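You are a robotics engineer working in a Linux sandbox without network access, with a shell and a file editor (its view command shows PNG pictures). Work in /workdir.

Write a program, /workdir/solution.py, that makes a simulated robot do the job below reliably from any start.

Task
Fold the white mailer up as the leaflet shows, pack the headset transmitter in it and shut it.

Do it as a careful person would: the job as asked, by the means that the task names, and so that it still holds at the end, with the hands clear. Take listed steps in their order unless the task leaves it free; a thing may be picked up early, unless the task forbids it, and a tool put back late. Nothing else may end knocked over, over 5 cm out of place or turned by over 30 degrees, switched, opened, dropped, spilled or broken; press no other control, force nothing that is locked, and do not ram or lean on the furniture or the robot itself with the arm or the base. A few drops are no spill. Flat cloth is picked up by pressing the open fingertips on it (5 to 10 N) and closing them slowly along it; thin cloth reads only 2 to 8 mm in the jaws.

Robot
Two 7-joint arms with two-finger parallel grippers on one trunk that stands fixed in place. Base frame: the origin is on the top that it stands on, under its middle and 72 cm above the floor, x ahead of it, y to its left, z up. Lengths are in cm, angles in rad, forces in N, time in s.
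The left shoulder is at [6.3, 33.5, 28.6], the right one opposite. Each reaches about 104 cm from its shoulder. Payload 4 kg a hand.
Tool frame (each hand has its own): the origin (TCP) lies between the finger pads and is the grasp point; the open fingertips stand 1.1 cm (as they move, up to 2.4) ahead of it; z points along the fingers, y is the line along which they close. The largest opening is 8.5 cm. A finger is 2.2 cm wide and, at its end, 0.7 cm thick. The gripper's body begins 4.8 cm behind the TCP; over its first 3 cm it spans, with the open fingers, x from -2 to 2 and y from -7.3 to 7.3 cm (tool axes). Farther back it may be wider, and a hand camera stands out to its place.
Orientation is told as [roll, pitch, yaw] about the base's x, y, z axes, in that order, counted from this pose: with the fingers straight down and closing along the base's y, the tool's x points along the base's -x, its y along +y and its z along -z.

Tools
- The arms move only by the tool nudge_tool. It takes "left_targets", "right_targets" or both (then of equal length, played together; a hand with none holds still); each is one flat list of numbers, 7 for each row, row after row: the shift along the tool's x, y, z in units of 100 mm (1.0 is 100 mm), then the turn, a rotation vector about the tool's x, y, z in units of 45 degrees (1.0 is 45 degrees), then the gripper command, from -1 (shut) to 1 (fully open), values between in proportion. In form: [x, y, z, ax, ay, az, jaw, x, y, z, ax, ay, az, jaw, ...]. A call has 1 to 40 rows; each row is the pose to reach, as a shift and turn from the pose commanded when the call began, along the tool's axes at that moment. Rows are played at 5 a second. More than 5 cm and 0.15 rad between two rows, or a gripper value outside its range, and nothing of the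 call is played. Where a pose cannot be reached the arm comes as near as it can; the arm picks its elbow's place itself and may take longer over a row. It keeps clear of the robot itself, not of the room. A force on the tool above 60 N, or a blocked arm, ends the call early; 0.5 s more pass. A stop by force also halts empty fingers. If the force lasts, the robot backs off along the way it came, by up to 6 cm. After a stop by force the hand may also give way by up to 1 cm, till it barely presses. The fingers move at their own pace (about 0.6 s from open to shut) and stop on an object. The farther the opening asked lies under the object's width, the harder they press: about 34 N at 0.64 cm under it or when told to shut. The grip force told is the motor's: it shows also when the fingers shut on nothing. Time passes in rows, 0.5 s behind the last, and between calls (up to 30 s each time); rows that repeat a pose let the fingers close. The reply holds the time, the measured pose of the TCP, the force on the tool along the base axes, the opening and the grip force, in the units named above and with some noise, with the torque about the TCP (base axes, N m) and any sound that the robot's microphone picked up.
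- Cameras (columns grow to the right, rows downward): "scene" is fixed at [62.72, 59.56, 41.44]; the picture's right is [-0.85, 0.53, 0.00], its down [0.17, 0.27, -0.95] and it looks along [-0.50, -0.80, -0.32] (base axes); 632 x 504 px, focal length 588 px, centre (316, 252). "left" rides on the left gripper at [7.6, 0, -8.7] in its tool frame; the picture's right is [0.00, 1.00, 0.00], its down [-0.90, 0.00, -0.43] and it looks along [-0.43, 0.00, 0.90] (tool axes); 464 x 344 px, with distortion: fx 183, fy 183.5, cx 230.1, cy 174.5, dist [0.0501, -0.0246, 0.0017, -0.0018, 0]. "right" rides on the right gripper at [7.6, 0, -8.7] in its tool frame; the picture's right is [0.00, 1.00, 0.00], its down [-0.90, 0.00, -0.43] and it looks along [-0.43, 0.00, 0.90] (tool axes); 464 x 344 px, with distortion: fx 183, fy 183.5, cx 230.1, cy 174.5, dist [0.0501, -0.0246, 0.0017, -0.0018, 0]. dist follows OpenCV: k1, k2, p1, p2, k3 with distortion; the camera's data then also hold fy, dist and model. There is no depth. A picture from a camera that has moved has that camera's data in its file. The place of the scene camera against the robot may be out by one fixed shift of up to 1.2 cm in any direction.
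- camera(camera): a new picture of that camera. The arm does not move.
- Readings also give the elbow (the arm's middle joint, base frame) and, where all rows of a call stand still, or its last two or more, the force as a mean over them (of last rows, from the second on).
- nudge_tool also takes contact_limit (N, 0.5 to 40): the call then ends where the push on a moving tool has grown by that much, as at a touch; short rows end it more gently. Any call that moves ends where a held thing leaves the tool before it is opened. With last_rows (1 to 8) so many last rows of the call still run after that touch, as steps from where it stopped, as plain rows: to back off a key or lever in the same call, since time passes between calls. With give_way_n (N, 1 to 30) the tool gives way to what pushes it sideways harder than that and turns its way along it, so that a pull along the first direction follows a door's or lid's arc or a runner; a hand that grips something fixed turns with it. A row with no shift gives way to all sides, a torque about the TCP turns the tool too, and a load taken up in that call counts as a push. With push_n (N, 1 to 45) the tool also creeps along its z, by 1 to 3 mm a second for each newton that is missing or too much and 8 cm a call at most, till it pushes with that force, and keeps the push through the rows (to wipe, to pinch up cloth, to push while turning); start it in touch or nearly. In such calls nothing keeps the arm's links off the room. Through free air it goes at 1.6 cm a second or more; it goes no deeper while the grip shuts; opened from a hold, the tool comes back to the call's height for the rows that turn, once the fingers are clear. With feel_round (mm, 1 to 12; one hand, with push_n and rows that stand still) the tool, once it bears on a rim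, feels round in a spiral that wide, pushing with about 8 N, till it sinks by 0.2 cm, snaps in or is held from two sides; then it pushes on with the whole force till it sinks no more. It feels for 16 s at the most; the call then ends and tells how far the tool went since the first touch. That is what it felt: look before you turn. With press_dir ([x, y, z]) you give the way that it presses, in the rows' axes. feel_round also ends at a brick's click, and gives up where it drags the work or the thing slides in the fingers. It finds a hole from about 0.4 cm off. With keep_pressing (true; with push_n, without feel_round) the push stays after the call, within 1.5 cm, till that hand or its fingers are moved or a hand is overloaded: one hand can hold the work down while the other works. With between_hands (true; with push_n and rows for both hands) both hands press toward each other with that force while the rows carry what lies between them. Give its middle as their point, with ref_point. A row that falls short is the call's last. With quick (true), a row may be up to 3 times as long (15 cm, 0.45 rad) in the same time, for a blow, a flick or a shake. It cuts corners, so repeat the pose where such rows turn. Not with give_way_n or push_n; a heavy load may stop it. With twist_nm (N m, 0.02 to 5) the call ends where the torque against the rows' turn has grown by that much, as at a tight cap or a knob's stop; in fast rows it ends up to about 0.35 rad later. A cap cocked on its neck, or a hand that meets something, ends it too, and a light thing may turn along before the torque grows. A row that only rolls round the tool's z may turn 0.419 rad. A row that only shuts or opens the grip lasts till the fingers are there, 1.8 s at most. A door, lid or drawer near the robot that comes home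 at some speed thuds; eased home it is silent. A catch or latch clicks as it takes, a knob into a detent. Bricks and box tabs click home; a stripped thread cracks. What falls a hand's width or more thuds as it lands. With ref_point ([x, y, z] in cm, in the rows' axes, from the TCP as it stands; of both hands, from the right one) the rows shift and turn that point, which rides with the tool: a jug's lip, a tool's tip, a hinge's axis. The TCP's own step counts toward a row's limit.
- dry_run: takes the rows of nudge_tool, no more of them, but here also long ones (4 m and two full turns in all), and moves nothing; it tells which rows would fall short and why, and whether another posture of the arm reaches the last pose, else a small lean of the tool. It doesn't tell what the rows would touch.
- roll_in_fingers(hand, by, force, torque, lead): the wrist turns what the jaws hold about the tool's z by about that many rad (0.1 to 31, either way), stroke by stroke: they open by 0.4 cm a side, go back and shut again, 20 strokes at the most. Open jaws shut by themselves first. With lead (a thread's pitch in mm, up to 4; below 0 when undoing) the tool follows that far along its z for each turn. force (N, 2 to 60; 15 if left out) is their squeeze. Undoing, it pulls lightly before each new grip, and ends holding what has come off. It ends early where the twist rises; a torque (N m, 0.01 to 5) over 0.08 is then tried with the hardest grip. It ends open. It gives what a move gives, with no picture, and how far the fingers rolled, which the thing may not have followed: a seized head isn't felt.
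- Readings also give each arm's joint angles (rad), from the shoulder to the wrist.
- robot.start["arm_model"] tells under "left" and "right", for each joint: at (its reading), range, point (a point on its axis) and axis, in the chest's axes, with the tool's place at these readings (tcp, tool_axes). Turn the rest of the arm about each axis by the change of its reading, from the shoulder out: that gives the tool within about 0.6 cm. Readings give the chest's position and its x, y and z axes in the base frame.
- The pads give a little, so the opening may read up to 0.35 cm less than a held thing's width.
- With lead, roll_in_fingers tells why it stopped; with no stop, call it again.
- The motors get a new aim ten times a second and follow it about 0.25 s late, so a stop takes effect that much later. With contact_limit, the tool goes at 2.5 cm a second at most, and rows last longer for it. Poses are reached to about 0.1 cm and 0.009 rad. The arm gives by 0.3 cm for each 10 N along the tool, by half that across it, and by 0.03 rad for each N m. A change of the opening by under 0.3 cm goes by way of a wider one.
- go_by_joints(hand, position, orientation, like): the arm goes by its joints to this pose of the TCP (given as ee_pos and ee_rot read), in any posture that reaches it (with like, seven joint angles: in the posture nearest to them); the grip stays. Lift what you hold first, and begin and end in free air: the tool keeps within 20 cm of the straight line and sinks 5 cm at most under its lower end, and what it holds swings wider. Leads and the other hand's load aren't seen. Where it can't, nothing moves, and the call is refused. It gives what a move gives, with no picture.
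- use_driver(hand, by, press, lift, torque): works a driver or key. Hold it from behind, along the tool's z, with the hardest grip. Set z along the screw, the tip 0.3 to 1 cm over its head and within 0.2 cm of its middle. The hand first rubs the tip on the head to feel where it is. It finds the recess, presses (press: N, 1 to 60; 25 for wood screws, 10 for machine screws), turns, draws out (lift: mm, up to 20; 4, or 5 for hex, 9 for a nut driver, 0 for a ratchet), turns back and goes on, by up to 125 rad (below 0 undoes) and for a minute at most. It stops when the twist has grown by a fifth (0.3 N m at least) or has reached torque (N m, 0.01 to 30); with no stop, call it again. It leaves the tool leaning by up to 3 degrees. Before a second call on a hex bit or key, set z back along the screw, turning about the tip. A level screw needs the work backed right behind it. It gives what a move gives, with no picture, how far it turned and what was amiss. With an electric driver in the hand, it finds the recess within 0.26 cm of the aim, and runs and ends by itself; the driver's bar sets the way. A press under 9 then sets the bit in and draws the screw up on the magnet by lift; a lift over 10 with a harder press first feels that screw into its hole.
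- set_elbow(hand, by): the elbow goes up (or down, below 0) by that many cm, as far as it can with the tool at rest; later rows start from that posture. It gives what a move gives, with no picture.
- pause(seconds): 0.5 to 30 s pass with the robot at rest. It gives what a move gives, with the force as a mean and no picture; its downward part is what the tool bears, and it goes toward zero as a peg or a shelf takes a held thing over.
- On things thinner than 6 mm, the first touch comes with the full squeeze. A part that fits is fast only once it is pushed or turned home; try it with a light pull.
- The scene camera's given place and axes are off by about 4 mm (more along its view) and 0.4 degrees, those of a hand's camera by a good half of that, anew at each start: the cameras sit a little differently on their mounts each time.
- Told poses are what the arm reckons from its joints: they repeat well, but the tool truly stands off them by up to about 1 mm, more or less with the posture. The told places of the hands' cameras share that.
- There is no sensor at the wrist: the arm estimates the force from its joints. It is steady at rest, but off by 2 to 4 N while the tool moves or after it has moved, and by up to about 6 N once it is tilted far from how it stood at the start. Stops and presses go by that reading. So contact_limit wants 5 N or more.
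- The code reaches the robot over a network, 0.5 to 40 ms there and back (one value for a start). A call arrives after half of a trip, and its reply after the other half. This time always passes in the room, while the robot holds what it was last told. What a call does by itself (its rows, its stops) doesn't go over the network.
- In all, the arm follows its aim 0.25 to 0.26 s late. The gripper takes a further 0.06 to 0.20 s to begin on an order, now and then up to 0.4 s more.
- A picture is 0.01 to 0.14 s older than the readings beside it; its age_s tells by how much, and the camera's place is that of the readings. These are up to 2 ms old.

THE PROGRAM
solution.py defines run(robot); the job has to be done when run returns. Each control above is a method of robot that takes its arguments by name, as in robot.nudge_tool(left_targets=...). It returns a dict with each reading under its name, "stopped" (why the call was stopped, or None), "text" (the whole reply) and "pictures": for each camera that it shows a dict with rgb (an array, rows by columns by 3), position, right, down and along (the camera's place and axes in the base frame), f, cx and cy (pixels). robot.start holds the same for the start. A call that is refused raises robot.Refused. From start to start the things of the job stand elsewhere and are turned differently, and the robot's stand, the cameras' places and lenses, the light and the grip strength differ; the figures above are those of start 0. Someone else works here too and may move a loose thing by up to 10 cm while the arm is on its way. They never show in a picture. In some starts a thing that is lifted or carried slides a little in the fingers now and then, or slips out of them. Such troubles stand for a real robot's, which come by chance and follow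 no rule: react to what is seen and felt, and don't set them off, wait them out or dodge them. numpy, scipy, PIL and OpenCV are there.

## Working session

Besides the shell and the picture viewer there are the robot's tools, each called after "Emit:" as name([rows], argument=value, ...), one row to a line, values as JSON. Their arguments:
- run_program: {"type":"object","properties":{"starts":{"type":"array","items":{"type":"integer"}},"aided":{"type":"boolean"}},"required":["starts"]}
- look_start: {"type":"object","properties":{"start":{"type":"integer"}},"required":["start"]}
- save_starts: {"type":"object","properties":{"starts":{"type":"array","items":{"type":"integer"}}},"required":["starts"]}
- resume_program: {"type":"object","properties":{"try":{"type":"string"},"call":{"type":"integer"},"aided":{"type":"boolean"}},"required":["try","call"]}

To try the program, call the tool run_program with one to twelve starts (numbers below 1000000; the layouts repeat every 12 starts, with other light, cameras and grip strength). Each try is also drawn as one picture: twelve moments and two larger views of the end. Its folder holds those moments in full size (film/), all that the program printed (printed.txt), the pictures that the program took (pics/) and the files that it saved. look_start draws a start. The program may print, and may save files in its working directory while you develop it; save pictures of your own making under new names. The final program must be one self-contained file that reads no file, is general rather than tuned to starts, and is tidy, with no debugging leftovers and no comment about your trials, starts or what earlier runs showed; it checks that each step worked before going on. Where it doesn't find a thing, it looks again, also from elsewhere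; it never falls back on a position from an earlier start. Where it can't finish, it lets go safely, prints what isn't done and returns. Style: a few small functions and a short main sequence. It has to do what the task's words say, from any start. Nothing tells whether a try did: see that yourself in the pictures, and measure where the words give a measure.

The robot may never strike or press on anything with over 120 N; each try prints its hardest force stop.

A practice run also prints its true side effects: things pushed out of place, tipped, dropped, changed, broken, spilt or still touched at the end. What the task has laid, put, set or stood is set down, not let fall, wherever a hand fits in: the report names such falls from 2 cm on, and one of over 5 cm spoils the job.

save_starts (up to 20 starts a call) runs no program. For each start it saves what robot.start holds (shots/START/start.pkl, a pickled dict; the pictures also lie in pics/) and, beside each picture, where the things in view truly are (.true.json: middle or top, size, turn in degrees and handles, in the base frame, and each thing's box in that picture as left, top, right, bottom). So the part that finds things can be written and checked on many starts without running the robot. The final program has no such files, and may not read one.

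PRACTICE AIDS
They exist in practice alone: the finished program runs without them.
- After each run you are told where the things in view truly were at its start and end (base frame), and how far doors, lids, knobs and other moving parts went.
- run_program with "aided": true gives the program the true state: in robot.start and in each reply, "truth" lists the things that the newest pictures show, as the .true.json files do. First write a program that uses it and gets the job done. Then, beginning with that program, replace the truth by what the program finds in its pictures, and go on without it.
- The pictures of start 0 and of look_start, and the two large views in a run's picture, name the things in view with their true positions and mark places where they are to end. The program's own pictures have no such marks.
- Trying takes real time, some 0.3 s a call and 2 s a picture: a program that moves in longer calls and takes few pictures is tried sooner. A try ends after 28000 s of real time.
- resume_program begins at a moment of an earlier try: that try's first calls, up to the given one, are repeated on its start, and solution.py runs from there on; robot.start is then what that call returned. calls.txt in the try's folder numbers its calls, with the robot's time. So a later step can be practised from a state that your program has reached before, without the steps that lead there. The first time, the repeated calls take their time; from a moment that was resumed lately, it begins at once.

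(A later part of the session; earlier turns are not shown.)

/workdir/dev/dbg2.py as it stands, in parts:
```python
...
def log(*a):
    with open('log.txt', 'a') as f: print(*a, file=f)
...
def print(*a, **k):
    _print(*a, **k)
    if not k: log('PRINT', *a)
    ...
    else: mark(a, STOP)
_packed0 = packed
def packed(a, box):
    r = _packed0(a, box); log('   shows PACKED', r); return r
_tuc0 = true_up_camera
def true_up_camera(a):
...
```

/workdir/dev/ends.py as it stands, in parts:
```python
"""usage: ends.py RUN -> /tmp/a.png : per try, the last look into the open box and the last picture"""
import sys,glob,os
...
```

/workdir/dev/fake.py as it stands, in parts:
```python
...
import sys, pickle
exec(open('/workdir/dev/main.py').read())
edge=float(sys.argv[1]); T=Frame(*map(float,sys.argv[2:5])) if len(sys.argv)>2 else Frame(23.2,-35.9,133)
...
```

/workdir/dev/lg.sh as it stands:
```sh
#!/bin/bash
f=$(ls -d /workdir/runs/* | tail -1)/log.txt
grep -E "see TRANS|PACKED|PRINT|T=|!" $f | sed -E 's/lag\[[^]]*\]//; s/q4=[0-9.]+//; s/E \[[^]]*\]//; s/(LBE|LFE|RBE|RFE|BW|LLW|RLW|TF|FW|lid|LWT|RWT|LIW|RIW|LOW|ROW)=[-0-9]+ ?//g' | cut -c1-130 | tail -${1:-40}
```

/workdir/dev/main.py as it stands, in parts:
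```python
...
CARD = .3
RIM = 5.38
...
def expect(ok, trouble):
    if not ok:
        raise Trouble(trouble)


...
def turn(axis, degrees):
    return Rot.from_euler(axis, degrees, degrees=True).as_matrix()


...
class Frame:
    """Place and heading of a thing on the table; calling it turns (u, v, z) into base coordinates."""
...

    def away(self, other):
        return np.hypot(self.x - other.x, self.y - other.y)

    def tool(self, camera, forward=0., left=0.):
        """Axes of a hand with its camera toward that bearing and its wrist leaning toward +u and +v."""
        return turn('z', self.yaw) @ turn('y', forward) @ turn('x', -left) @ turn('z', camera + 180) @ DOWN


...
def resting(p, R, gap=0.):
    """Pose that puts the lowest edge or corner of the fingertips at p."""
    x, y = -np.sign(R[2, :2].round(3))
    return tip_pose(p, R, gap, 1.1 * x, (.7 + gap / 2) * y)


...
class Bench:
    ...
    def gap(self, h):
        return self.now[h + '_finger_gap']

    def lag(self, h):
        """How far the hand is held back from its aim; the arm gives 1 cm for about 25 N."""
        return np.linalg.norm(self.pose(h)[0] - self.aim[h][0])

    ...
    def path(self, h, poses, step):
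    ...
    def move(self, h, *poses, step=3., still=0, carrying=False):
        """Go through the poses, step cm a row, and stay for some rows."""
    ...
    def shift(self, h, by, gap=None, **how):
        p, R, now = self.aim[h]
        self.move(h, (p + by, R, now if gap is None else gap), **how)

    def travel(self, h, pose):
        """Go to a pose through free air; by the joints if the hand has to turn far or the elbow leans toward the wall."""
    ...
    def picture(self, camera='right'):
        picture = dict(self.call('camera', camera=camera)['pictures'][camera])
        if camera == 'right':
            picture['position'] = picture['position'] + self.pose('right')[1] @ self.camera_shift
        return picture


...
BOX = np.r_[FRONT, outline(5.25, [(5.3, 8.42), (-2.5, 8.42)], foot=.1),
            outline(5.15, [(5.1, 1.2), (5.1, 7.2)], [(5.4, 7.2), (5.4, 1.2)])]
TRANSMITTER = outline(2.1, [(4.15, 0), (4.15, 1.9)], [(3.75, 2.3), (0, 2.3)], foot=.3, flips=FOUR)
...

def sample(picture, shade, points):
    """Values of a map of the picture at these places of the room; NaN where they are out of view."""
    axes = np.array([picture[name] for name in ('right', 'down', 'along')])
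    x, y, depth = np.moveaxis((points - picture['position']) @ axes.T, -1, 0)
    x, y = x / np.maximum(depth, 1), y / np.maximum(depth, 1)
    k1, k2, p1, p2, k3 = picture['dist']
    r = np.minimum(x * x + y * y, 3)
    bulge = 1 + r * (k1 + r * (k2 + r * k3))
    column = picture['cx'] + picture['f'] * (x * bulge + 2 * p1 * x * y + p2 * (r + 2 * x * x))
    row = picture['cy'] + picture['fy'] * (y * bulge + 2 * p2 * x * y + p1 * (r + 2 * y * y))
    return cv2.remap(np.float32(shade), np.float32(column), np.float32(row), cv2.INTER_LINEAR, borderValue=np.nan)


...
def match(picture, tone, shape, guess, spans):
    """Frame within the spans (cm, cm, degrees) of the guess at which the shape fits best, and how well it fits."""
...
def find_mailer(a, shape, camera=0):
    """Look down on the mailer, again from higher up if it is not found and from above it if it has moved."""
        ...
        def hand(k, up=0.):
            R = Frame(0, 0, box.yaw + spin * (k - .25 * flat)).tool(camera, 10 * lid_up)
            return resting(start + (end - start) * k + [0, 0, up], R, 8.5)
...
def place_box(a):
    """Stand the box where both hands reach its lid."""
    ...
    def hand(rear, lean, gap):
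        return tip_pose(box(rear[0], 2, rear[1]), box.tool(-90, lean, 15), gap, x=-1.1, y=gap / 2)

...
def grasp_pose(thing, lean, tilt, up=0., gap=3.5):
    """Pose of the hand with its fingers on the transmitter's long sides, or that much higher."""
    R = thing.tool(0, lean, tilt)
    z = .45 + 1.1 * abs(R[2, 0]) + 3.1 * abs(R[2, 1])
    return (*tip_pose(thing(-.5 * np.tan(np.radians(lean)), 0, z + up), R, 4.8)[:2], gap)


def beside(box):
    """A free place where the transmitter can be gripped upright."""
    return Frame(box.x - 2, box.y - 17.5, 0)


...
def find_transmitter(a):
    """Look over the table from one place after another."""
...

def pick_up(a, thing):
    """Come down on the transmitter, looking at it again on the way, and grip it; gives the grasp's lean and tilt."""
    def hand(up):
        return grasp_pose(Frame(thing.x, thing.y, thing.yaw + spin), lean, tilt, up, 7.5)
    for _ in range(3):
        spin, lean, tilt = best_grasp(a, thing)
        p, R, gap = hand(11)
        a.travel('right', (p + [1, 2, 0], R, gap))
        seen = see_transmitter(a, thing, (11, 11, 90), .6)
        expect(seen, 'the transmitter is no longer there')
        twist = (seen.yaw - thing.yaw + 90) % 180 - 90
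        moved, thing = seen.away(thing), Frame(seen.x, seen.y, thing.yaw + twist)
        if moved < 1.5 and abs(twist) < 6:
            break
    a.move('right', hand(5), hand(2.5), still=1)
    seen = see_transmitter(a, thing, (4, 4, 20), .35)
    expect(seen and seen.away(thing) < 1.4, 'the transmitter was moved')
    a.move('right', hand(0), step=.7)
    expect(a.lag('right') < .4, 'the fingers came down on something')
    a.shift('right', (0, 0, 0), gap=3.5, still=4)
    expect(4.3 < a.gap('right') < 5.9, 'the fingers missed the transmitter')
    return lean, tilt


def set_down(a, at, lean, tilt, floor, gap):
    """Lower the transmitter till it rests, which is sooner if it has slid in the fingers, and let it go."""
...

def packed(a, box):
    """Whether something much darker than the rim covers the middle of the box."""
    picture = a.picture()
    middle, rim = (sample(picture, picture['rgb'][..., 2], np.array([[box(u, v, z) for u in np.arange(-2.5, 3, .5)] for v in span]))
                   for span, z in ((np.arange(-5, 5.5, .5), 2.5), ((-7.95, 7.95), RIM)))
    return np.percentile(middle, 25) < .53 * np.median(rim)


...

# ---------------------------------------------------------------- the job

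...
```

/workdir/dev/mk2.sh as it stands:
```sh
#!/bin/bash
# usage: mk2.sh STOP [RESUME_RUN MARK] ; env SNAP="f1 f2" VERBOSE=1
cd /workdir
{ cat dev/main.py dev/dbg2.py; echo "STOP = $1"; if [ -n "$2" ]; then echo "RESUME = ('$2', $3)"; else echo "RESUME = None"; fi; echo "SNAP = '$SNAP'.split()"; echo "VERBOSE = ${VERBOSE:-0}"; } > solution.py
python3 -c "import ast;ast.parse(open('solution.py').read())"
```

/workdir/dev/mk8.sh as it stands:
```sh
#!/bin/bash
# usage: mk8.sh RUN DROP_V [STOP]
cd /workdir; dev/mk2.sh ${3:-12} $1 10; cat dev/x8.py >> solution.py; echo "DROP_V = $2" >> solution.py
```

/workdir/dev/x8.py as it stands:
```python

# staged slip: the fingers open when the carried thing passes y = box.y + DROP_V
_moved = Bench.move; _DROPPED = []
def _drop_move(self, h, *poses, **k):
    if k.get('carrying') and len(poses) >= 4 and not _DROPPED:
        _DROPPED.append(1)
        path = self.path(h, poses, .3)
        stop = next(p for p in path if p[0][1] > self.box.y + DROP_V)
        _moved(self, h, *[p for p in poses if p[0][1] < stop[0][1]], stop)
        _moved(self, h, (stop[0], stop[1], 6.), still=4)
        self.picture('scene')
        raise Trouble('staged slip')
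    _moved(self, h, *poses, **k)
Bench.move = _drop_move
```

```bash
cd /workdir && dev/mk8.sh 038_start77 -2.5 && tail -1 solution.py
```

```text
DROP_V = -2.5
```

Emit:
resume_program(try="038_start77", call=224, aided=true)

```text
start 77: the program ran to its end; ended at 541 s after 61 calls; force stops 0; side effects: transmitter was dropped, not set down; headset transmitter was let fall 6 cm into its place; picture: runs/043_start77/film.png
truly, at the start (base frame, cm): white mailer middle [17.4, -9.5, 0.2], turned 95.0 degrees; headset transmitter middle [16.7, -32.1, 1.2], turned -180.0 degrees; white mailer inside top [17.0, -9.5, 0.3], turned 95.0 degrees; white mailer left inner wall middle [19.0, -26.0, 0.2], turned to 0.0 degrees (shut 90.0, open 0.0); white mailer left wall top middle [18.7, -23.2, 0.2], turned to 0.0 degrees (shut 90.0, open 0.0); white mailer left front ear middle [26.0, -19.0, 0.2], turned to -0.0 degrees (shut 90.0, open 0.0); white mailer left outer wall middle [18.5, -20.4, 0.2], turned to -0.0 degrees (shut 90.0, open 0.0); white mailer left back ear middle [10.8, -20.4, 0.2], turned to 0.0 degrees (shut 90.0, open 0.0); white mailer left lid wing middle [2.8, -20.0, 0.2], turned to 0.0 degrees (shut 90.0, open 0.0); white mailer front wall middle [25.1, -8.8, 0.2], turned to 0.0 degrees (shut 90.0, open 0.0); white mailer back wall middle [9.6, -10.2, 0.2], turned to -0.0 degrees (shut 90.0, open 0.0); white mailer right front ear middle [24.1, 1.4, 0.2], turned to -0.0 degrees (shut 90.0, open 0.0)
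truly, at the end (base frame, cm): white mailer middle [24.4, 5.1, 0.2], turned 90.0 degrees; headset transmitter middle [26.5, 2.5, 1.5], turned -89.0 degrees; white mailer lid middle [24.4, 5.1, 5.0], turned to 91.1 degrees (shut 90.0, open 0.0); white mailer back wall middle [19.2, 5.1, 2.7], turned to 91.5 degrees (shut 90.0, open 0.0); white mailer left wall top middle [24.4, -3.0, 5.3], turned to 89.4 degrees (shut 90.0, open 0.0); white mailer right wall top middle [24.4, 13.1, 5.2], turned to 93.3 degrees (shut 90.0, open 0.0); white mailer left lid wing middle [24.4, -2.2, 3.2], turned to 88.8 degrees (shut 90.0, open 0.0); white mailer right lid wing middle [24.4, 12.3, 3.2], turned to 88.7 degrees (shut 90.0, open 0.0); white mailer left inner wall middle [24.4, -2.6, 2.8], turned to 89.8 degrees (shut 90.0, open 0.0); white mailer tuck flap middle [29.4, 5.1, 2.6], turned to 88.4 degrees (shut 90.0, open 0.0); white mailer right inner wall middle [24.4, 12.7, 2.7], turned to 85.9 degrees (shut 90.0, open 0.0); white mailer front wall middle [29.7, 5.1, 2.7], turned to 88.9 degrees (shut 90.0, open 0.0); white mailer left outer wall middle [24.4, -3.3, 2.7], turned to 89.4 degrees (shut 90.0, open 0.0); white mailer right outer wall middle [24.4, 13.4, 2.7], turned to 89.5 degrees (shut 90.0, open 0.0); cap electrode middle [16.8, 41.8, 1.8], turned 90.0 degrees; cap electrode middle [16.8, 46.2, 1.8], turned 90.0 degrees
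truly, parts that move: white mailer left inner wall turns from 90 (shut) to 0 (open) degrees: 0 at the start, 0 to 89.8 on the way, 89.8 at the end; white mailer left wall top turns from 90 (shut) to 0 (open) degrees: 0 at the start, 0 to 89.4 on the way, 89.4 at the end; white mailer left front ear turns from 90 (shut) to 0 (open) degrees: -0 at the start, -0 to -0 on the way, -0 at the end; white mailer left outer wall turns from 90 (shut) to 0 (open) degrees: -0 at the start, -0 to 90.5 on the way, 89.4 at the end; white mailer left back ear turns from 90 (shut) to 0 (open) degrees: 0 at the start, 0 to 0 on the way, 0 at the end; white mailer left lid wing turns from 90 (shut) to 0 (open) degrees: 0 at the start, 0 to 88.9 on the way, 88.8 at the end; white mailer front wall turns from 90 (shut) to 0 (open) degrees: 0 at the start, 0 to 89.9 on the way, 88.9 at the end; white mailer back wall turns from 90 (shut) to 0 (open) degrees: -0 at the start, -0 to 91.5 on the way, 91.5 at the end
Could not pack the transmitter: staged slip
```

```bash
cd /workdir && dev/lg.sh 12; ls runs/043_start77/pics | grep right.png | tr '\n' ' '
```

```text
[237] _drop_move:971 r  F2 g4.80  | T=[22.3,-12.5,2.6]/-180/0
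[238] _drop_move:971 r  F1 g4.80  | T=[22.3,-12.5,2.2]/-180/0
[239] _drop_move:971 r  F1 g4.80  | T=[22.4,-12.5,1.6]/-180/0
[240] _drop_move:971 r  F3 g4.80  | T=[22.4,-12.5,1.2]/-180/0
[244] see TRANSMITTER 22.40 -12.61 0.0 q=0.99 err 0.00 -0.11 0.0  | 
[246] see TRANSMITTER 22.30 -12.66 0.0 q=0.99 err -0.10 -0.16 0.0  | 
[249] _drop_move:971 r  F2 g4.80  | T=[22.4,-12.6,3.4]/-180/0
[250] _drop_move:967 r  F2 g4.80  | T=[26.4,2.6,9.0]/-90/0
[251] _drop_move:968 r  F1 g6.01  | T=[26.5,2.5,1.5]/-89/0
PRINT Could not pack the transmitter: staged slip
   shows PACKED True
   ! stop stopped in row 2 (right hand): the held thing left the tool; the commanded pose is now the measured one
267_right.png 268_right.png 270_right.png 272_right.png 274_right.png 286_right.png 288_right.png 303_right.png 304_right.png 307_right.png 327_right.png 
```

```bash
cd /workdir && cat > dev/vbox.py <<'E'
import sys,glob,json,pickle
sys.path.insert(0,'dev')
import numpy as np, cv2
from PIL import Image
from multiprocessing import Pool
import main as M
def load(f):
    d=json.load(open(f[:-4]+'.json')); d={k:(np.array(v) if isinstance(v,list) else v) for k,v in d.items()}
    d['rgb']=np.array(Image.open(f).convert('RGB')); return d
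def job(f):
    p=load(f)
    box,q=M.match(p,M.white,M.BOX,M.Frame(24,5,0),(3,3,10))
    return f,(box.x,box.y,box.yaw),q
if __name__=='__main__':
    fs=[]
    for d in sorted(glob.glob('runs/03[4789]_*')+glob.glob('runs/04*_*')):
        ok=[]
        for f in sorted(glob.glob(d+'/pics/*_right.png')):
            if int(f.split('/')[-1][:3])<235: continue
            j=json.load(open(f[:-4]+'.json')); p=np.array(j['position'])
            if np.linalg.norm(p-[32.6,5,26.8])<3.5 and j['along'][0]<-.3: ok.append(f)
        fs+=ok
    print(len(fs))
    r=Pool(8).map(job,fs)
    pickle.dump(r,open('/tmp/vbox.pkl','wb'))
    print(np.percentile([q for _,_,q in r],[0,5,50,100]))
E
nproc; python3 - <<'E'
import json
j=json.load(open('/workdir/runs/041_start101/pics/292_right.json'));print(j)
E
```

```text
2
{'position': [32.27, 5.25, 26.8], 'right': [0.0183, -0.9998, -0.0005], 'down': [-0.902, -0.0167, 0.4315], 'along': [-0.4314, -0.0074, -0.9021], 'f': 183.0, 'cx': 230.1, 'cy': 174.5, 'fy': 183.5, 'dist': [0.0501, -0.0246, 0.0017, -0.0018, 0], 'model': 'radial', 'age_s': 0.116}
```

```bash
cd /workdir && sed -i 's/Pool(8)/Pool(2)/' dev/vbox.py && time python3 dev/vbox.py && cat > dev/vbox2.py <<'E'
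import sys,pickle
sys.path.insert(0,'dev')
from vbox import *
r=pickle.load(open('/tmp/vbox.pkl','rb'))
def ortho(p,box,ch,z=2.5):
    U,V=np.meshgrid(np.arange(6,-6,-.1),np.arange(9,-16,-.1),indexing='ij')
    P=np.array([box.x,box.y,0])+np.stack([U,V,U*0+z],-1)@M.turn('z',box.yaw).T
    return M.sample(p,ch,P)
sel=[x for x in r if x[0][5:8] in('040','042','043') or 'start101' in x[0] or 'start91' in x[0]]
ims=[]
for f,b,q in sel:
    p=load(f);box=M.Frame(*b)
    im=np.nan_to_num(np.dstack([ortho(p,box,p['rgb'][...,c]) for c in range(3)])).astype(np.uint8).copy()
    cv2.putText(im,f[5:-10].replace('/pics/',' '),(2,10),0,.35,(255,255,0));ims.append(im)
while len(ims)%7: ims.append(ims[0]*0)
Image.fromarray(np.vstack([np.hstack(ims[i:i+7]) for i in range(0,len(ims),7)])).save('/tmp/a.png')
E
python3 dev/vbox2.py
```

```text
338
[0.30829775 0.6474595  0.81749415 0.9779126 ]
real	0m32.043s
user	0m37.836s
sys	0m23.670s
```

View /tmp/a.png

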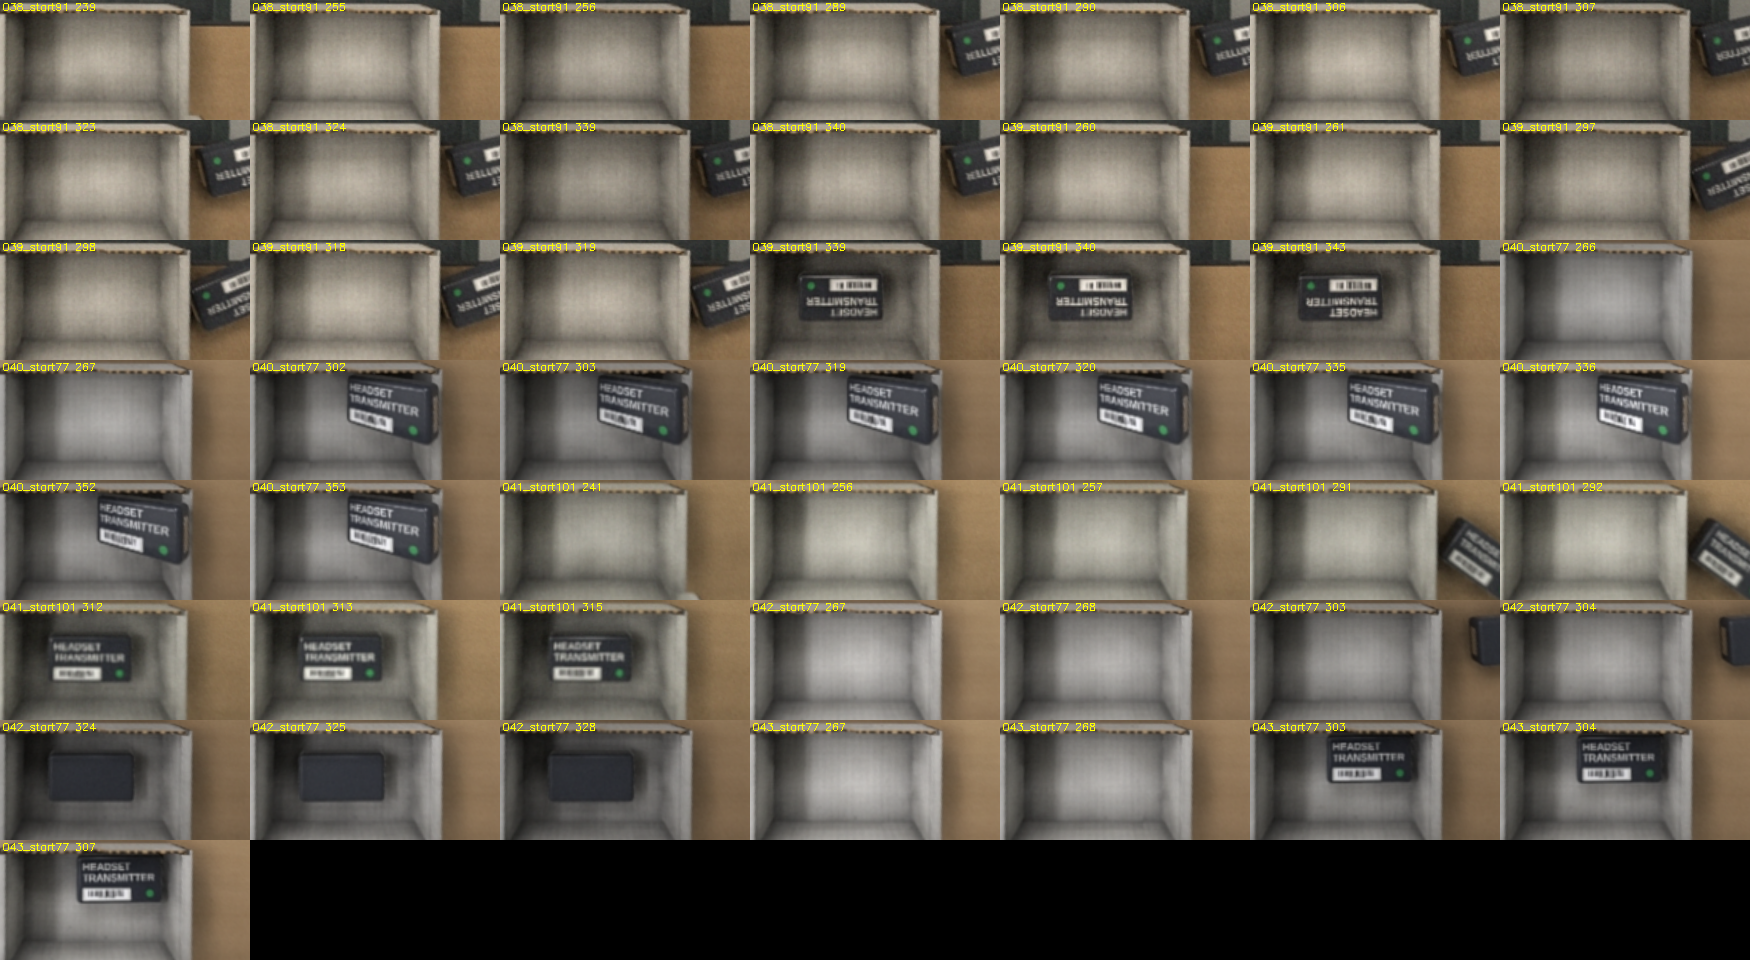

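```bash
cd /workdir && cat > dev/vbox3.py <<'E'
import sys,pickle
sys.path.insert(0,'dev')
from vbox import *
r=pickle.load(open('/tmp/vbox.pkl','rb'))
def ortho(p,box,ch,z=2.5):
    U,V=np.meshgrid(np.arange(6,-6,-.1),np.arange(9,-16,-.1),indexing='ij')
    P=np.array([box.x,box.y,0])+np.stack([U,V,U*0+z],-1)@M.turn('z',box.yaw).T
    return M.sample(p,ch,P)
def navy(picture):
    red,_,blue=np.moveaxis(cv2.GaussianBlur(picture['rgb'].astype(np.float32),(0,0),1.),-1,0)
    ratio=blue/(red+1)
    return ratio/np.median(ratio[blue>=np.percentile(blue,92)])
last={}
for x in r: last[x[0].split('/')[1]]=x
sel=list(last.values())[::2]+[x for x in r if x[0].endswith(('042_start77/pics/303_right.png','101/pics/291_right.png','039_start91/pics/297_right.png','040_start77/pics/302_right.png','043_start77/pics/267_right.png','042_start77/pics/324_right.png','039_start91/pics/339_right.png'))]
ims=[]
for f,b,q in sel:
    p=load(f);box=M.Frame(*b)
    im=np.nan_to_num(np.dstack([ortho(p,box,p['rgb'][...,c]) for c in range(3)])).astype(np.uint8).copy()
    cv2.putText(im,f[5:-10].replace('/pics/',' '),(2,10),0,.35,(255,255,0))
    n=np.clip((np.nan_to_num(ortho(p,box,navy(p)))-.9)*500,0,255).astype(np.uint8)
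    ims.append(np.vstack([im,np.dstack([n]*3)]))
while len(ims)%8: ims.append(ims[0]*0)
Image.fromarray(np.vstack([np.hstack(ims[i:i+8]) for i in range(0,len(ims),8)])).save('/tmp/a.png')
E
python3 dev/vbox3.py
```

```text
(no output)
```

View /tmp/a.png

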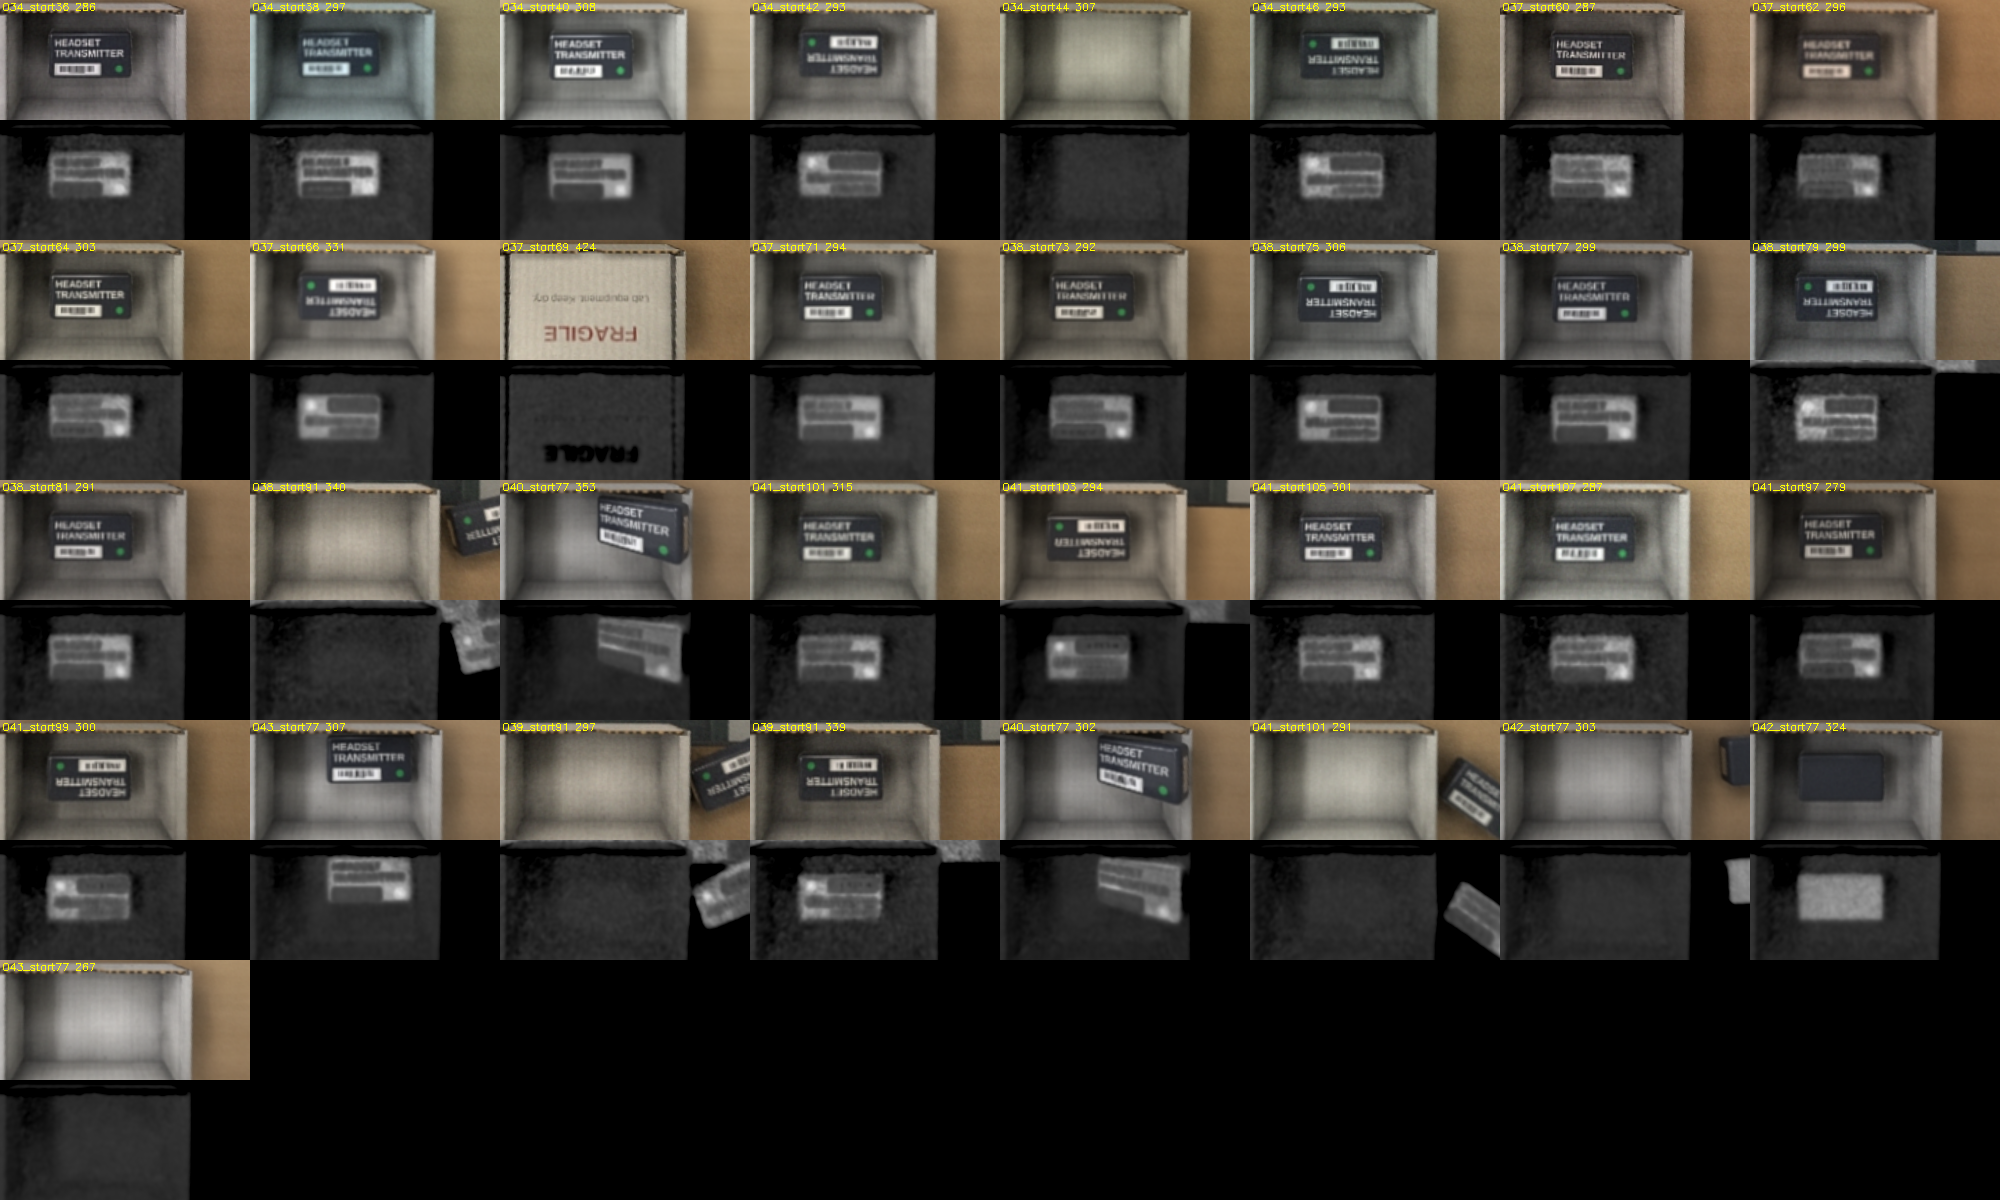

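```bash
cd /workdir && cat > dev/vbox4.py <<'E'
import sys,pickle
sys.path.insert(0,'dev')
from vbox import *
r=pickle.load(open('/tmp/vbox.pkl','rb'))
def navy(picture):
    red,_,blue=np.moveaxis(cv2.GaussianBlur(picture['rgb'].astype(np.float32),(0,0),1.),-1,0)
    ratio=blue/(red+1)
    ratio=ratio/np.median(ratio[blue>=np.percentile(blue,92)])
    return 5*cv2.morphologyEx(ratio.clip(1.02,1.12),cv2.MORPH_CLOSE,np.ones((7,7)))
def job2(x):
    f,b,q=x;p=load(f);box=M.Frame(*b)
    t,q=M.match(p,navy,M.TRANSMITTER,M.Frame(*box(0,-4,0)[:2],box.yaw),(3,9,90))
    d=M.turn('z',box.yaw).T@(t(0,0,0)-box(0,0,0))
    return f[5:-10].replace('/pics/',' '),round(d[0],1),round(d[1],1),round((t.yaw-box.yaw)%180),round(q,2)
if __name__=='__main__':
    seen={};sel=[]
    for x in r:
        k=x[0].split('/')[1];seen.setdefault(k,[]).append(x)
    for k,v in seen.items(): sel+= [v[0],v[-1]] if not any(s in k for s in('040','042','043','91','101')) else v[::2]
    R=Pool(2).map(job2,sel)
    for x in sorted(R,key=lambda x:x[-1]): print(*x,end=' | ')
E
time python3 dev/vbox4.py
```

```text
034_start36 236 3.6 -1.8 99 0.0 | 034_start37 250 -2.1 -3.7 116 -0.0 | 034_start38 247 -2.6 -8.5 86 0.0 | 034_start39 244 -4.0 -11.6 157 0.0 | 034_start40 235 -2.9 2.1 89 -0.0 | 034_start41 242 -2.4 0.5 141 0.0 | 034_start42 243 2.7 -1.4 100 -0.0 | 034_start44 249 -1.3 -9.8 103 -0.0 | 034_start44 307 -1.9 -4.4 165 0.0 | 034_start45 237 -1.8 -8.8 93 0.0 | 034_start46 243 -2.4 -13.9 57 0.0 | 034_start47 249 -1.1 -1.1 79 -0.0 | 037_start60 237 -2.8 -3.1 176 0.0 | 037_start61 235 -1.0 5.2 45 0.0 | 037_start62 246 1.3 -7.9 90 0.0 | 037_start63 240 -3.2 3.4 138 0.0 | 037_start64 237 3.0 5.0 126 0.0 | 037_start65 239 -0.6 -6.9 91 0.0 | 037_start66 242 -1.1 -5.8 113 0.0 | 037_start68 250 -0.5 -1.1 136 0.0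 | 037_start69 248 -0.1 0.4 153 -0.0 | 037_start69 424 -2.7 4.1 99 0.0 | 037_start70 244 -2.8 -2.2 44 -0.0 | 037_start70 420 -2.2 -4.9 139 0.0 | 037_start71 244 -1.3 -12.3 170 -0.0 | 038_start72 246 1.8 0.9 139 -0.0 | 038_start73 237 -2.2 -6.8 132 0.0 | 038_start74 238 -3.2 -8.9 154 -0.0 | 038_start75 236 -0.2 4.3 3 -0.0 | 038_start76 246 -2.0 -0.9 57 0.0 | 038_start77 245 1.2 -9.8 160 0.0 | 038_start78 235 -3.6 -11.0 28 0.0 | 038_start80 240 -1.0 -4.0 40 -0.0 | 038_start81 237 1.7 -3.9 14 -0.0 | 038_start82 244 0.7 -3.5 16 0.0 | 040_start77 266 2.0 -10.1 173 -0.0 | 041_start100 237 -1.6 -4.4 90 0.0 | 041_start101 241 0.5 3.0 163 0.0 | 041_start101 257 0.0 -9.5 81 0.0 | 041_start102 242 1.1 4.6 5 0.0 | 041_start104 235 0.1 -0.8 14 0.0 | 041_start105 237 -2.0 5.1 56 0.0 | 041_start106 239 -0.3 2.2 49 0.0 | 041_start107 249 0.1 -5.1 76 -0.0 | 041_start96 248 1.4 0.8 66 -0.0 | 041_start97 241 -1.6 0.3 38 0.0 | 041_start98 239 -3.6 -11.1 44 -0.0 | 041_start99 247 0.5 2.0 168 0.0 | 042_start77 267 1.9 0.7 96 0.0 | 043_start77 267 -2.7 -11.2 160 0.0 | 041_start103 241 3.9 -11.5 4 0.13 | 038_start79 245 3.7 -11.5 2 0.15 | 034_start43 249 4.3 -11.7 2 0.17 | 038_start91 239 4.3 -11.8 0 0.18 | 038_start91 256 4.4 -11.7 0 0.19 | 039_start91 260 4.3 -11.7 180 0.19 | 042_start77 303 2.4 -13.8 75 0.19 | 039_start91 318 2.2 -13.1 21 0.33 | 038_start91 324 3.2 -14.2 17 0.35 | 038_start91 290 3.2 -14.2 17 0.38 | 038_start91 307 3.1 -14.3 17 0.39 | 038_start91 340 3.1 -14.1 20 0.4 | 041_start101 292 -2.4 -14.4 55 0.47 | 039_start91 297 0.5 -14.4 110 0.49 | 041_start103 294 0.4 0.2 90 0.5 | 037_start62 296 -0.3 0.2 89 0.55 | 038_start78 312 0.2 0.1 91 0.55 | 037_start63 290 0.4 0.2 89 0.57 | 041_start102 295 0.3 0.1 89 0.57 | 041_start97 279 -0.2 0.0 90 0.58 | 038_start73 292 -0.4 -0.1 90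 0.59 | 034_start42 293 0.6 0.0 89 0.61 | 039_start91 343 0.2 0.0 89 0.61 | 041_start106 292 0.2 0.4 89 0.61 | 041_start99 300 -0.3 0.2 90 0.61 | 034_start45 287 -0.2 0.1 90 0.62 | 037_start64 303 -0.2 0.0 90 0.62 | 039_start91 339 0.2 0.0 90 0.62 | 041_start101 313 -0.4 0.1 90 0.62 | 041_start104 295 -0.1 0.1 90 0.62 | 040_start77 335 1.3 -5.0 85 0.63 | 041_start105 301 -0.4 -0.0 90 0.63 | 034_start36 286 0.0 0.1 91 0.64 | 034_start39 294 0.5 0.3 91 0.64 | 038_start76 300 -0.3 -0.3 90 0.64 | 038_start77 299 -0.3 -0.4 89 0.64 | 040_start77 302 1.3 -5.0 86 0.64 | 040_start77 319 1.3 -4.9 86 0.64 | 041_start107 287 -0.3 -0.2 90 0.64 | 037_start60 287 -0.2 -0.1 89 0.65 | 037_start65 289 -0.4 0.3 91 0.65 | 037_start66 331 -0.2 0.2 90 0.65 | 038_start81 291 -0.2 -0.0 90 0.65 | 040_start77 352 1.3 -5.0 86 0.65 | 043_start77 303 1.6 -2.9 89 0.65 | 034_start47 320 0.0 0.3 90 0.67 | 037_start68 284 -0.2 0.0 90 0.67 | 043_start77 307 1.6 -2.9 91 0.67 | 037_start71 294 -0.3 0.0 90 0.68 | 038_start74 308 -0.2 0.1 90 0.69 | 041_start96 286 -0.1 0.0 91 0.69 | 034_start37 284 -0.1 0.1 91 0.7 | 034_start40 308 -0.0 -0.0 91 0.7 | 034_start41 292 0.1 -0.2 90 0.71 | 037_start61 285 -0.2 0.2 90 0.73 | 041_start98 292 -0.2 -0.2 92 0.73 | 041_start100 290 -0.2 0.0 90 0.75 | 038_start72 300 -0.4 -0.1 91 0.77 | 038_start80 294 -0.1 -0.1 91 0.78 | 038_start82 298 0.0 0.1 93 0.78 | 034_start46 293 0.1 -0.1 88 0.79 | 038_start75 306 -0.1 0.1 87 0.81 | 034_start38 297 0.3 0.2 92 0.82 | 034_start43 299 0.2 -0.2 90 0.87 | 042_start77 324 -0.1 -0.0 90 0.88 | 038_start79 299 -0.1 0.4 90 0.89 | 042_start77 328 -0.1 -0.0 90 0.91 | 
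real	0m5.563s
user	0m7.534s
sys	0m3.134s
```

```bash
cd /workdir && python3 - <<'E'
s=open('dev/main.py').read()

s=s.replace('''    def away(self, other):
''','''    def at(self, u, v, spin):
        return Frame(*self(u, v, 0)[:2], self.yaw + spin)

    def away(self, other):
''')

s=s.replace('''def sample(picture, shade, points):
''','''def navy(picture):
    """How much bluer than the card each pixel is, which tells the transmitter from the shadows in the box."""
    red, _, blue = np.moveaxis(cv2.GaussianBlur(picture['rgb'].astype(np.float32), (0, 0), 1.), -1, 0)
    ratio = blue / (red + 1)
    ratio /= np.median(ratio[blue >= np.percentile(blue, 92)])
    return 7 * cv2.morphologyEx(ratio.clip(1.02, 1.1), cv2.MORPH_CLOSE, np.ones((7, 7)))


def sample(picture, shade, points):
''')

i=s.index('def packed(a, box):'); j=s.index('# ---------------------------------------------------------------- the job')
s=s[:i]+'''def see_at_box(a):
    """Where a new look shows the transmitter in the box, on its right wall or close by it; or None."""
    box = find_mailer(a, BOX)
    thing, quality = match(a.picture(), navy, TRANSMITTER, box.at(0, -4, 90), (3, 9, 90))
    return thing if quality > .33 and thing.away(box) < 13.5 else None


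def rake(a, thing):
    """Sweep a fallen transmitter off the rim, and drag it by its top into the middle of the box or out into the open."""
    box, inside = a.box, thing.away(a.box) < 8
    start, goal, top = (box.at(2, -11, 0), box, 2 + CARD) if inside else (box.at(2, -5, 0), beside(box), 2)

    def finger(at, z):
        return resting(at(0, 0, z), box.tool(0, 12))
    a.move('right', finger(start, 14), finger(start, RIM + .5), still=1)
    a.move('right', finger(thing, RIM + .5), finger(thing, top), finger(goal, top), finger(goal, 4), step=.5)
    a.move('right', finger(goal, 14))


def regrip(a, thing):
    """Grip the transmitter where it has fallen in the box; gives the grasp's lean."""
    a.travel('right', grasp_pose(a.box.at(4, 0, 90), 0, 0, 15, 6.6))
    a.move('right', grasp_pose(a.box.at(2, 0, 90), 0, 0, 7.8, 6.6), grasp_pose(thing, 0, 0, 4, 6.6))
    grip(a, grasp_pose(thing, 0, 0, CARD + .3, 6.6))
    return 0


def fetch(a):
    """Carry the transmitter over the box, by way of a free place if it cannot be gripped upright; gives the grasp's lean."""
    box = place_box(a)
    lean, tilt = pick_up(a, find_transmitter(a))
    if lean > 10 or tilt:
        a.shift('right', (0, 0, 2.2), carrying=True)
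        set_down(a, beside(box), lean, tilt, 0, 7.5)
        lean, tilt = pick_up(a, beside(box))
        expect(lean <= 10 and not tilt, 'the transmitter cannot be gripped upright')
    a.shift('right', (0, 0, 2.2), carrying=True)
    a.move('right', *(grasp_pose(box.at(u, v, 90), lean, 0, up) for u, v, up in
                      ((-1, -16, 2.2), (-1, -14.5, 7.8), (2, -10, 7.8), (2, 0, 7.8), (.4, 0, 5))), carrying=True)
    return lean


def pack(a):
    """Lay the transmitter lengthwise in the middle of the box."""
    for _ in range(4):
        fallen = see_at_box(a)
        if not fallen or fallen.away(a.box) < 1:
            break
        rake(a, fallen)
    lean = regrip(a, fallen) if fallen else fetch(a)
    set_down(a, a.box.at(.15, 0, 90), lean, 0, CARD + .3, 5.4)
    a.move('right', *(grasp_pose(a.box.at(u, 0, 90), lean, 0, up, 5.4) for u, up in ((3, 9), (4, 15))))
    laid = see_at_box(a)
    expect(laid and laid.away(a.box) < 2.2, 'the transmitter is not in the middle of the box')


'''+s[j:]

s=s.replace('''    a.move('right', hand(0), step=.7)
    expect(a.lag('right') < .4, 'the fingers came down on something')
    a.shift('right', (0, 0, 0), gap=3.5, still=4)
    expect(4.3 < a.gap('right') < 5.9, 'the fingers missed the transmitter')
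    return lean, tilt
''','''    grip(a, hand(0))
    return lean, tilt
''')
s=s.replace('''def pick_up(a, thing):
''','''def grip(a, pose):
    """Come down round the transmitter and shut the fingers on it."""
    a.move('right', pose, step=.7)
    expect(a.lag('right') < .4, 'the fingers came down on something')
    a.shift('right', (0, 0, 0), gap=3.5, still=4)
    expect(4.3 < a.gap('right') < 5.9, 'the fingers missed the transmitter')


def pick_up(a, thing):
''')
open('dev/main.py','w').write(s)

d=open('dev/dbg2.py').read()
d=d.replace('''_packed0 = packed
def packed(a, box):
    r = _packed0(a, box); log('   shows PACKED', r); return r
''','')
open('dev/dbg2.py','w').write(d)
E
grep -n "packed" dev/*.py | grep -v "^dev/main\|^dev/v\|^dev/x" | head; sed -i 's/^def navy(picture):/navy=M.navy\ndef _old(picture):/' dev/vbox4.py && python3 dev/vbox4.py | tr '|' '\n' | awk '$NF>0.05' | awk '{printf "%s %s %s %s %s | ", $1,$3,$4,$5,$6}'; dev/mk8.sh 038_start77 -2.5
```

```text
dev/fake.py:33:def packed(a,b): return False
034_start45 2.7 5.3 91 0.15 | 038_start79 3.6 -11.5 2 0.15 | 034_start43 4.2 -11.7 1 0.17 | 041_start103 4.2 -11.5 3 0.17 | 038_start91 4.4 -11.9 1 0.19 | 038_start91 4.4 -11.7 179 0.2 | 039_start91 4.2 -11.7 179 0.2 | 042_start77 2.2 -14.4 78 0.22 | 038_start91 3.1 -14.2 17 0.39 | 038_start91 3.2 -14.2 17 0.4 | 038_start91 3.1 -14.1 20 0.41 | 038_start91 3.1 -14.1 20 0.43 | 041_start101 -2.4 -14.4 55 0.49 | 039_start91 0.7 -14.4 108 0.52 | 039_start91 0.5 -14.4 110 0.54 | 041_start103 0.4 0.2 91 0.56 | 037_start62 -0.3 0.2 90 0.58 | 038_start73 -0.3 -0.1 91 0.61 | 038_start78 0.2 0.1 91 0.62 | 041_start97 -0.2 0.0 91 0.62 | 037_start63 0.4 0.2 91 0.63 | 041_start102 -0.2 0.2 90 0.63 | 041_start101 -0.4 0.0 90 0.64 | 041_start104 -0.1 0.1 90 0.64 | 034_start45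 -0.2 0.1 90 0.65 | 037_start64 -0.2 0.0 90 0.65 | 039_start91 0.3 0.0 91 0.65 | 039_start91 -0.3 0.1 91 0.65 | 040_start77 1.3 -5.0 86 0.66 | 034_start42 0.1 -0.0 91 0.67 | 041_start105 -0.4 -0.0 91 0.67 | 041_start106 -0.3 0.4 88 0.67 | 043_start77 1.7 -2.9 90 0.67 | 034_start39 0.0 0.3 91 0.68 | 037_start65 -0.3 0.3 91 0.68 | 038_start76 -0.3 -0.3 90 0.68 | 038_start81 -0.2 -0.0 90 0.68 | 040_start77 1.3 -5.0 86 0.68 | 040_start77 1.3 -4.9 87 0.68 | 040_start77 1.3 -5.0 86 0.68 | 041_start99 -0.2 0.2 90 0.68 | 034_start36 0.0 0.1 92 0.69 | 037_start60 -0.2 -0.1 90 0.69 | 043_start77 1.7 -2.9 91 0.71 | 037_start68 -0.2 0.0 91 0.72 | 038_start77 -0.3 -0.4 91 0.72 | 034_start47 0.1 0.2 91 0.73 | 041_start107 -0.2 -0.2 92 0.73 | 037_start66 -0.1 0.2 90 0.75 | 037_start71 -0.2 0.0 91 0.75 | 034_start37 -0.1 0.1 92 0.76 | 034_start40 -0.0 -0.1 92 0.76 | 041_start96 -0.0 0.0 92 0.77 | 037_start61 -0.2 0.2 91 0.79 | 038_start74 -0.1 0.0 92 0.79 | 034_start41 0.1 -0.2 91 0.8 | 041_start98 -0.2 -0.2 90 0.8 | 041_start100 -0.2 0.0 90 0.81 | 038_start72 -0.4 -0.1 91 0.82 | 038_start80 -0.1 -0.1 91 0.84 | 038_start82 0.0 0.1 92 0.86 | 034_start38 0.3 0.2 91 0.88 | 034_start46 0.1 -0.2 92 0.88 | 034_start43 0.2 -0.2 90 0.92 | 038_start75 -0.1 0.1 90 0.92 | 042_start77 -0.1 -0.0 90 0.94 | 038_start79 -0.1 0.4 90 0.95 | 042_start77 -0.1 -0.0 90 0.95 | 
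```

Emit:
resume_program(try="038_start77", call=224, aided=true)

```text
start 77: the program ran to its end; ended at 576 s after 85 calls; force stops 0; side effects: transmitter was dropped, not set down; headset transmitter was let fall 6 cm into its place; picture: runs/044_start77/film.png
truly, at the start (base frame, cm): white mailer middle [17.4, -9.5, 0.2], turned 95.0 degrees; headset transmitter middle [16.7, -32.1, 1.2], turned -180.0 degrees; white mailer inside top [17.0, -9.5, 0.3], turned 95.0 degrees; white mailer left inner wall middle [19.0, -26.0, 0.2], turned to 0.0 degrees (shut 90.0, open 0.0); white mailer left wall top middle [18.7, -23.2, 0.2], turned to 0.0 degrees (shut 90.0, open 0.0); white mailer left front ear middle [26.0, -19.0, 0.2], turned to -0.0 degrees (shut 90.0, open 0.0); white mailer left outer wall middle [18.5, -20.4, 0.2], turned to -0.0 degrees (shut 90.0, open 0.0); white mailer left back ear middle [10.8, -20.4, 0.2], turned to 0.0 degrees (shut 90.0, open 0.0); white mailer left lid wing middle [2.8, -20.0, 0.2], turned to 0.0 degrees (shut 90.0, open 0.0); white mailer front wall middle [25.1, -8.8, 0.2], turned to 0.0 degrees (shut 90.0, open 0.0); white mailer back wall middle [9.6, -10.2, 0.2], turned to -0.0 degrees (shut 90.0, open 0.0); white mailer right front ear middle [24.1, 1.4, 0.2], turned to -0.0 degrees (shut 90.0, open 0.0)
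truly, at the end (base frame, cm): white mailer middle [24.1, 5.2, 0.2], turned 91.0 degrees; headset transmitter middle [24.5, 5.2, 1.5], turned -90.0 degrees; white mailer lid middle [24.0, 5.2, 5.0], turned to 91.1 degrees (shut 90.0, open 0.0); white mailer back wall middle [18.9, 5.1, 2.7], turned to 91.5 degrees (shut 90.0, open 0.0); white mailer left wall top middle [24.1, -2.8, 5.3], turned to 89.4 degrees (shut 90.0, open 0.0); white mailer right wall top middle [24.0, 13.2, 5.2], turned to 93.2 degrees (shut 90.0, open 0.0); white mailer left lid wing middle [24.1, -2.1, 3.2], turned to 88.8 degrees (shut 90.0, open 0.0); white mailer right lid wing middle [24.0, 12.4, 3.2], turned to 88.7 degrees (shut 90.0, open 0.0); white mailer left inner wall middle [24.1, -2.5, 2.8], turned to 89.8 degrees (shut 90.0, open 0.0); white mailer tuck flap middle [29.0, 5.2, 2.6], turned to 88.4 degrees (shut 90.0, open 0.0); white mailer right inner wall middle [24.0, 12.8, 2.7], turned to 85.9 degrees (shut 90.0, open 0.0); white mailer front wall middle [29.3, 5.2, 2.7], turned to 88.9 degrees (shut 90.0, open 0.0); white mailer left outer wall middle [24.1, -3.2, 2.7], turned to 89.4 degrees (shut 90.0, open 0.0); white mailer right outer wall middle [24.0, 13.5, 2.7], turned to 89.5 degrees (shut 90.0, open 0.0); cap electrode middle [16.8, 41.8, 1.8], turned 90.0 degrees; cap electrode middle [16.8, 46.2, 1.8], turned 90.0 degrees
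truly, parts that move: white mailer left inner wall turns from 90 (shut) to 0 (open) degrees: 0 at the start, 0 to 89.8 on the way, 89.8 at the end; white mailer left wall top turns from 90 (shut) to 0 (open) degrees: 0 at the start, 0 to 89.4 on the way, 89.4 at the end; white mailer left front ear turns from 90 (shut) to 0 (open) degrees: -0 at the start, -0 to -0 on the way, -0 at the end; white mailer left outer wall turns from 90 (shut) to 0 (open) degrees: -0 at the start, -0 to 90.5 on the way, 89.4 at the end; white mailer left back ear turns from 90 (shut) to 0 (open) degrees: 0 at the start, 0 to 0 on the way, 0 at the end; white mailer left lid wing turns from 90 (shut) to 0 (open) degrees: 0 at the start, 0 to 88.9 on the way, 88.8 at the end; white mailer front wall turns from 90 (shut) to 0 (open) degrees: 0 at the start, 0 to 89.9 on the way, 88.9 at the end; white mailer back wall turns from 90 (shut) to 0 (open) degrees: -0 at the start, -0 to 91.5 on the way, 91.5 at the end
Could not pack the transmitter: staged slip
```

```bash
cd /workdir && dev/lg.sh 40 | sed -n '/PRINT/,$p'
```

```text
PRINT Could not pack the transmitter: staged slip
[264] see TRANSMITTER 25.99 2.71 90.4 q=0.69 err -0.41 -0.09 0.4  | 
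[266] _drop_move:1009 r  F2 g0.00  | T=[24.8,5.0,1.5]/-90/0
[270] see TRANSMITTER 24.49 4.93 91.0 q=0.70 err -0.31 -0.07 1.0  | 
[273] _drop_move:1009 r  F3 g6.63  | M=[24.3,5.1,0.2]/90/1 T=[24.8,5.0,1.6]/-90/1
[274] _drop_move:1009 r  F1 g4.80  | M=[24.0,5.1,0.1]/90/0 T=[24.6,5.0,1.5]/-89/0
[275] _drop_move:1009 r  F2 g4.80  | T=[24.5,5.1,2.9]/-90/0
[276] _drop_move:1009 r  F2 g4.80  | T=[24.5,5.1,2.3]/-90/0
[277] _drop_move:1009 r  F1 g4.80  | T=[24.5,5.1,1.9]/-90/0
[278] _drop_move:1009 r  F6 g4.80  | T=[24.5,5.1,1.5]/-90/0
[284] see TRANSMITTER 24.07 5.08 90.1 q=0.67 err -0.43 -0.02 0.1  | 
   ! stop stopped in row 1 (left hand): the held thing left the tool; the commanded pose is now the measured one
[297] _drop_move:1009 l  F1 g5.38  | T=[24.5,5.2,1.5]/-90/0
   ! stop stopped in row 2 (right hand): the held thing left the tool; the commanded pose is now the measured one
```

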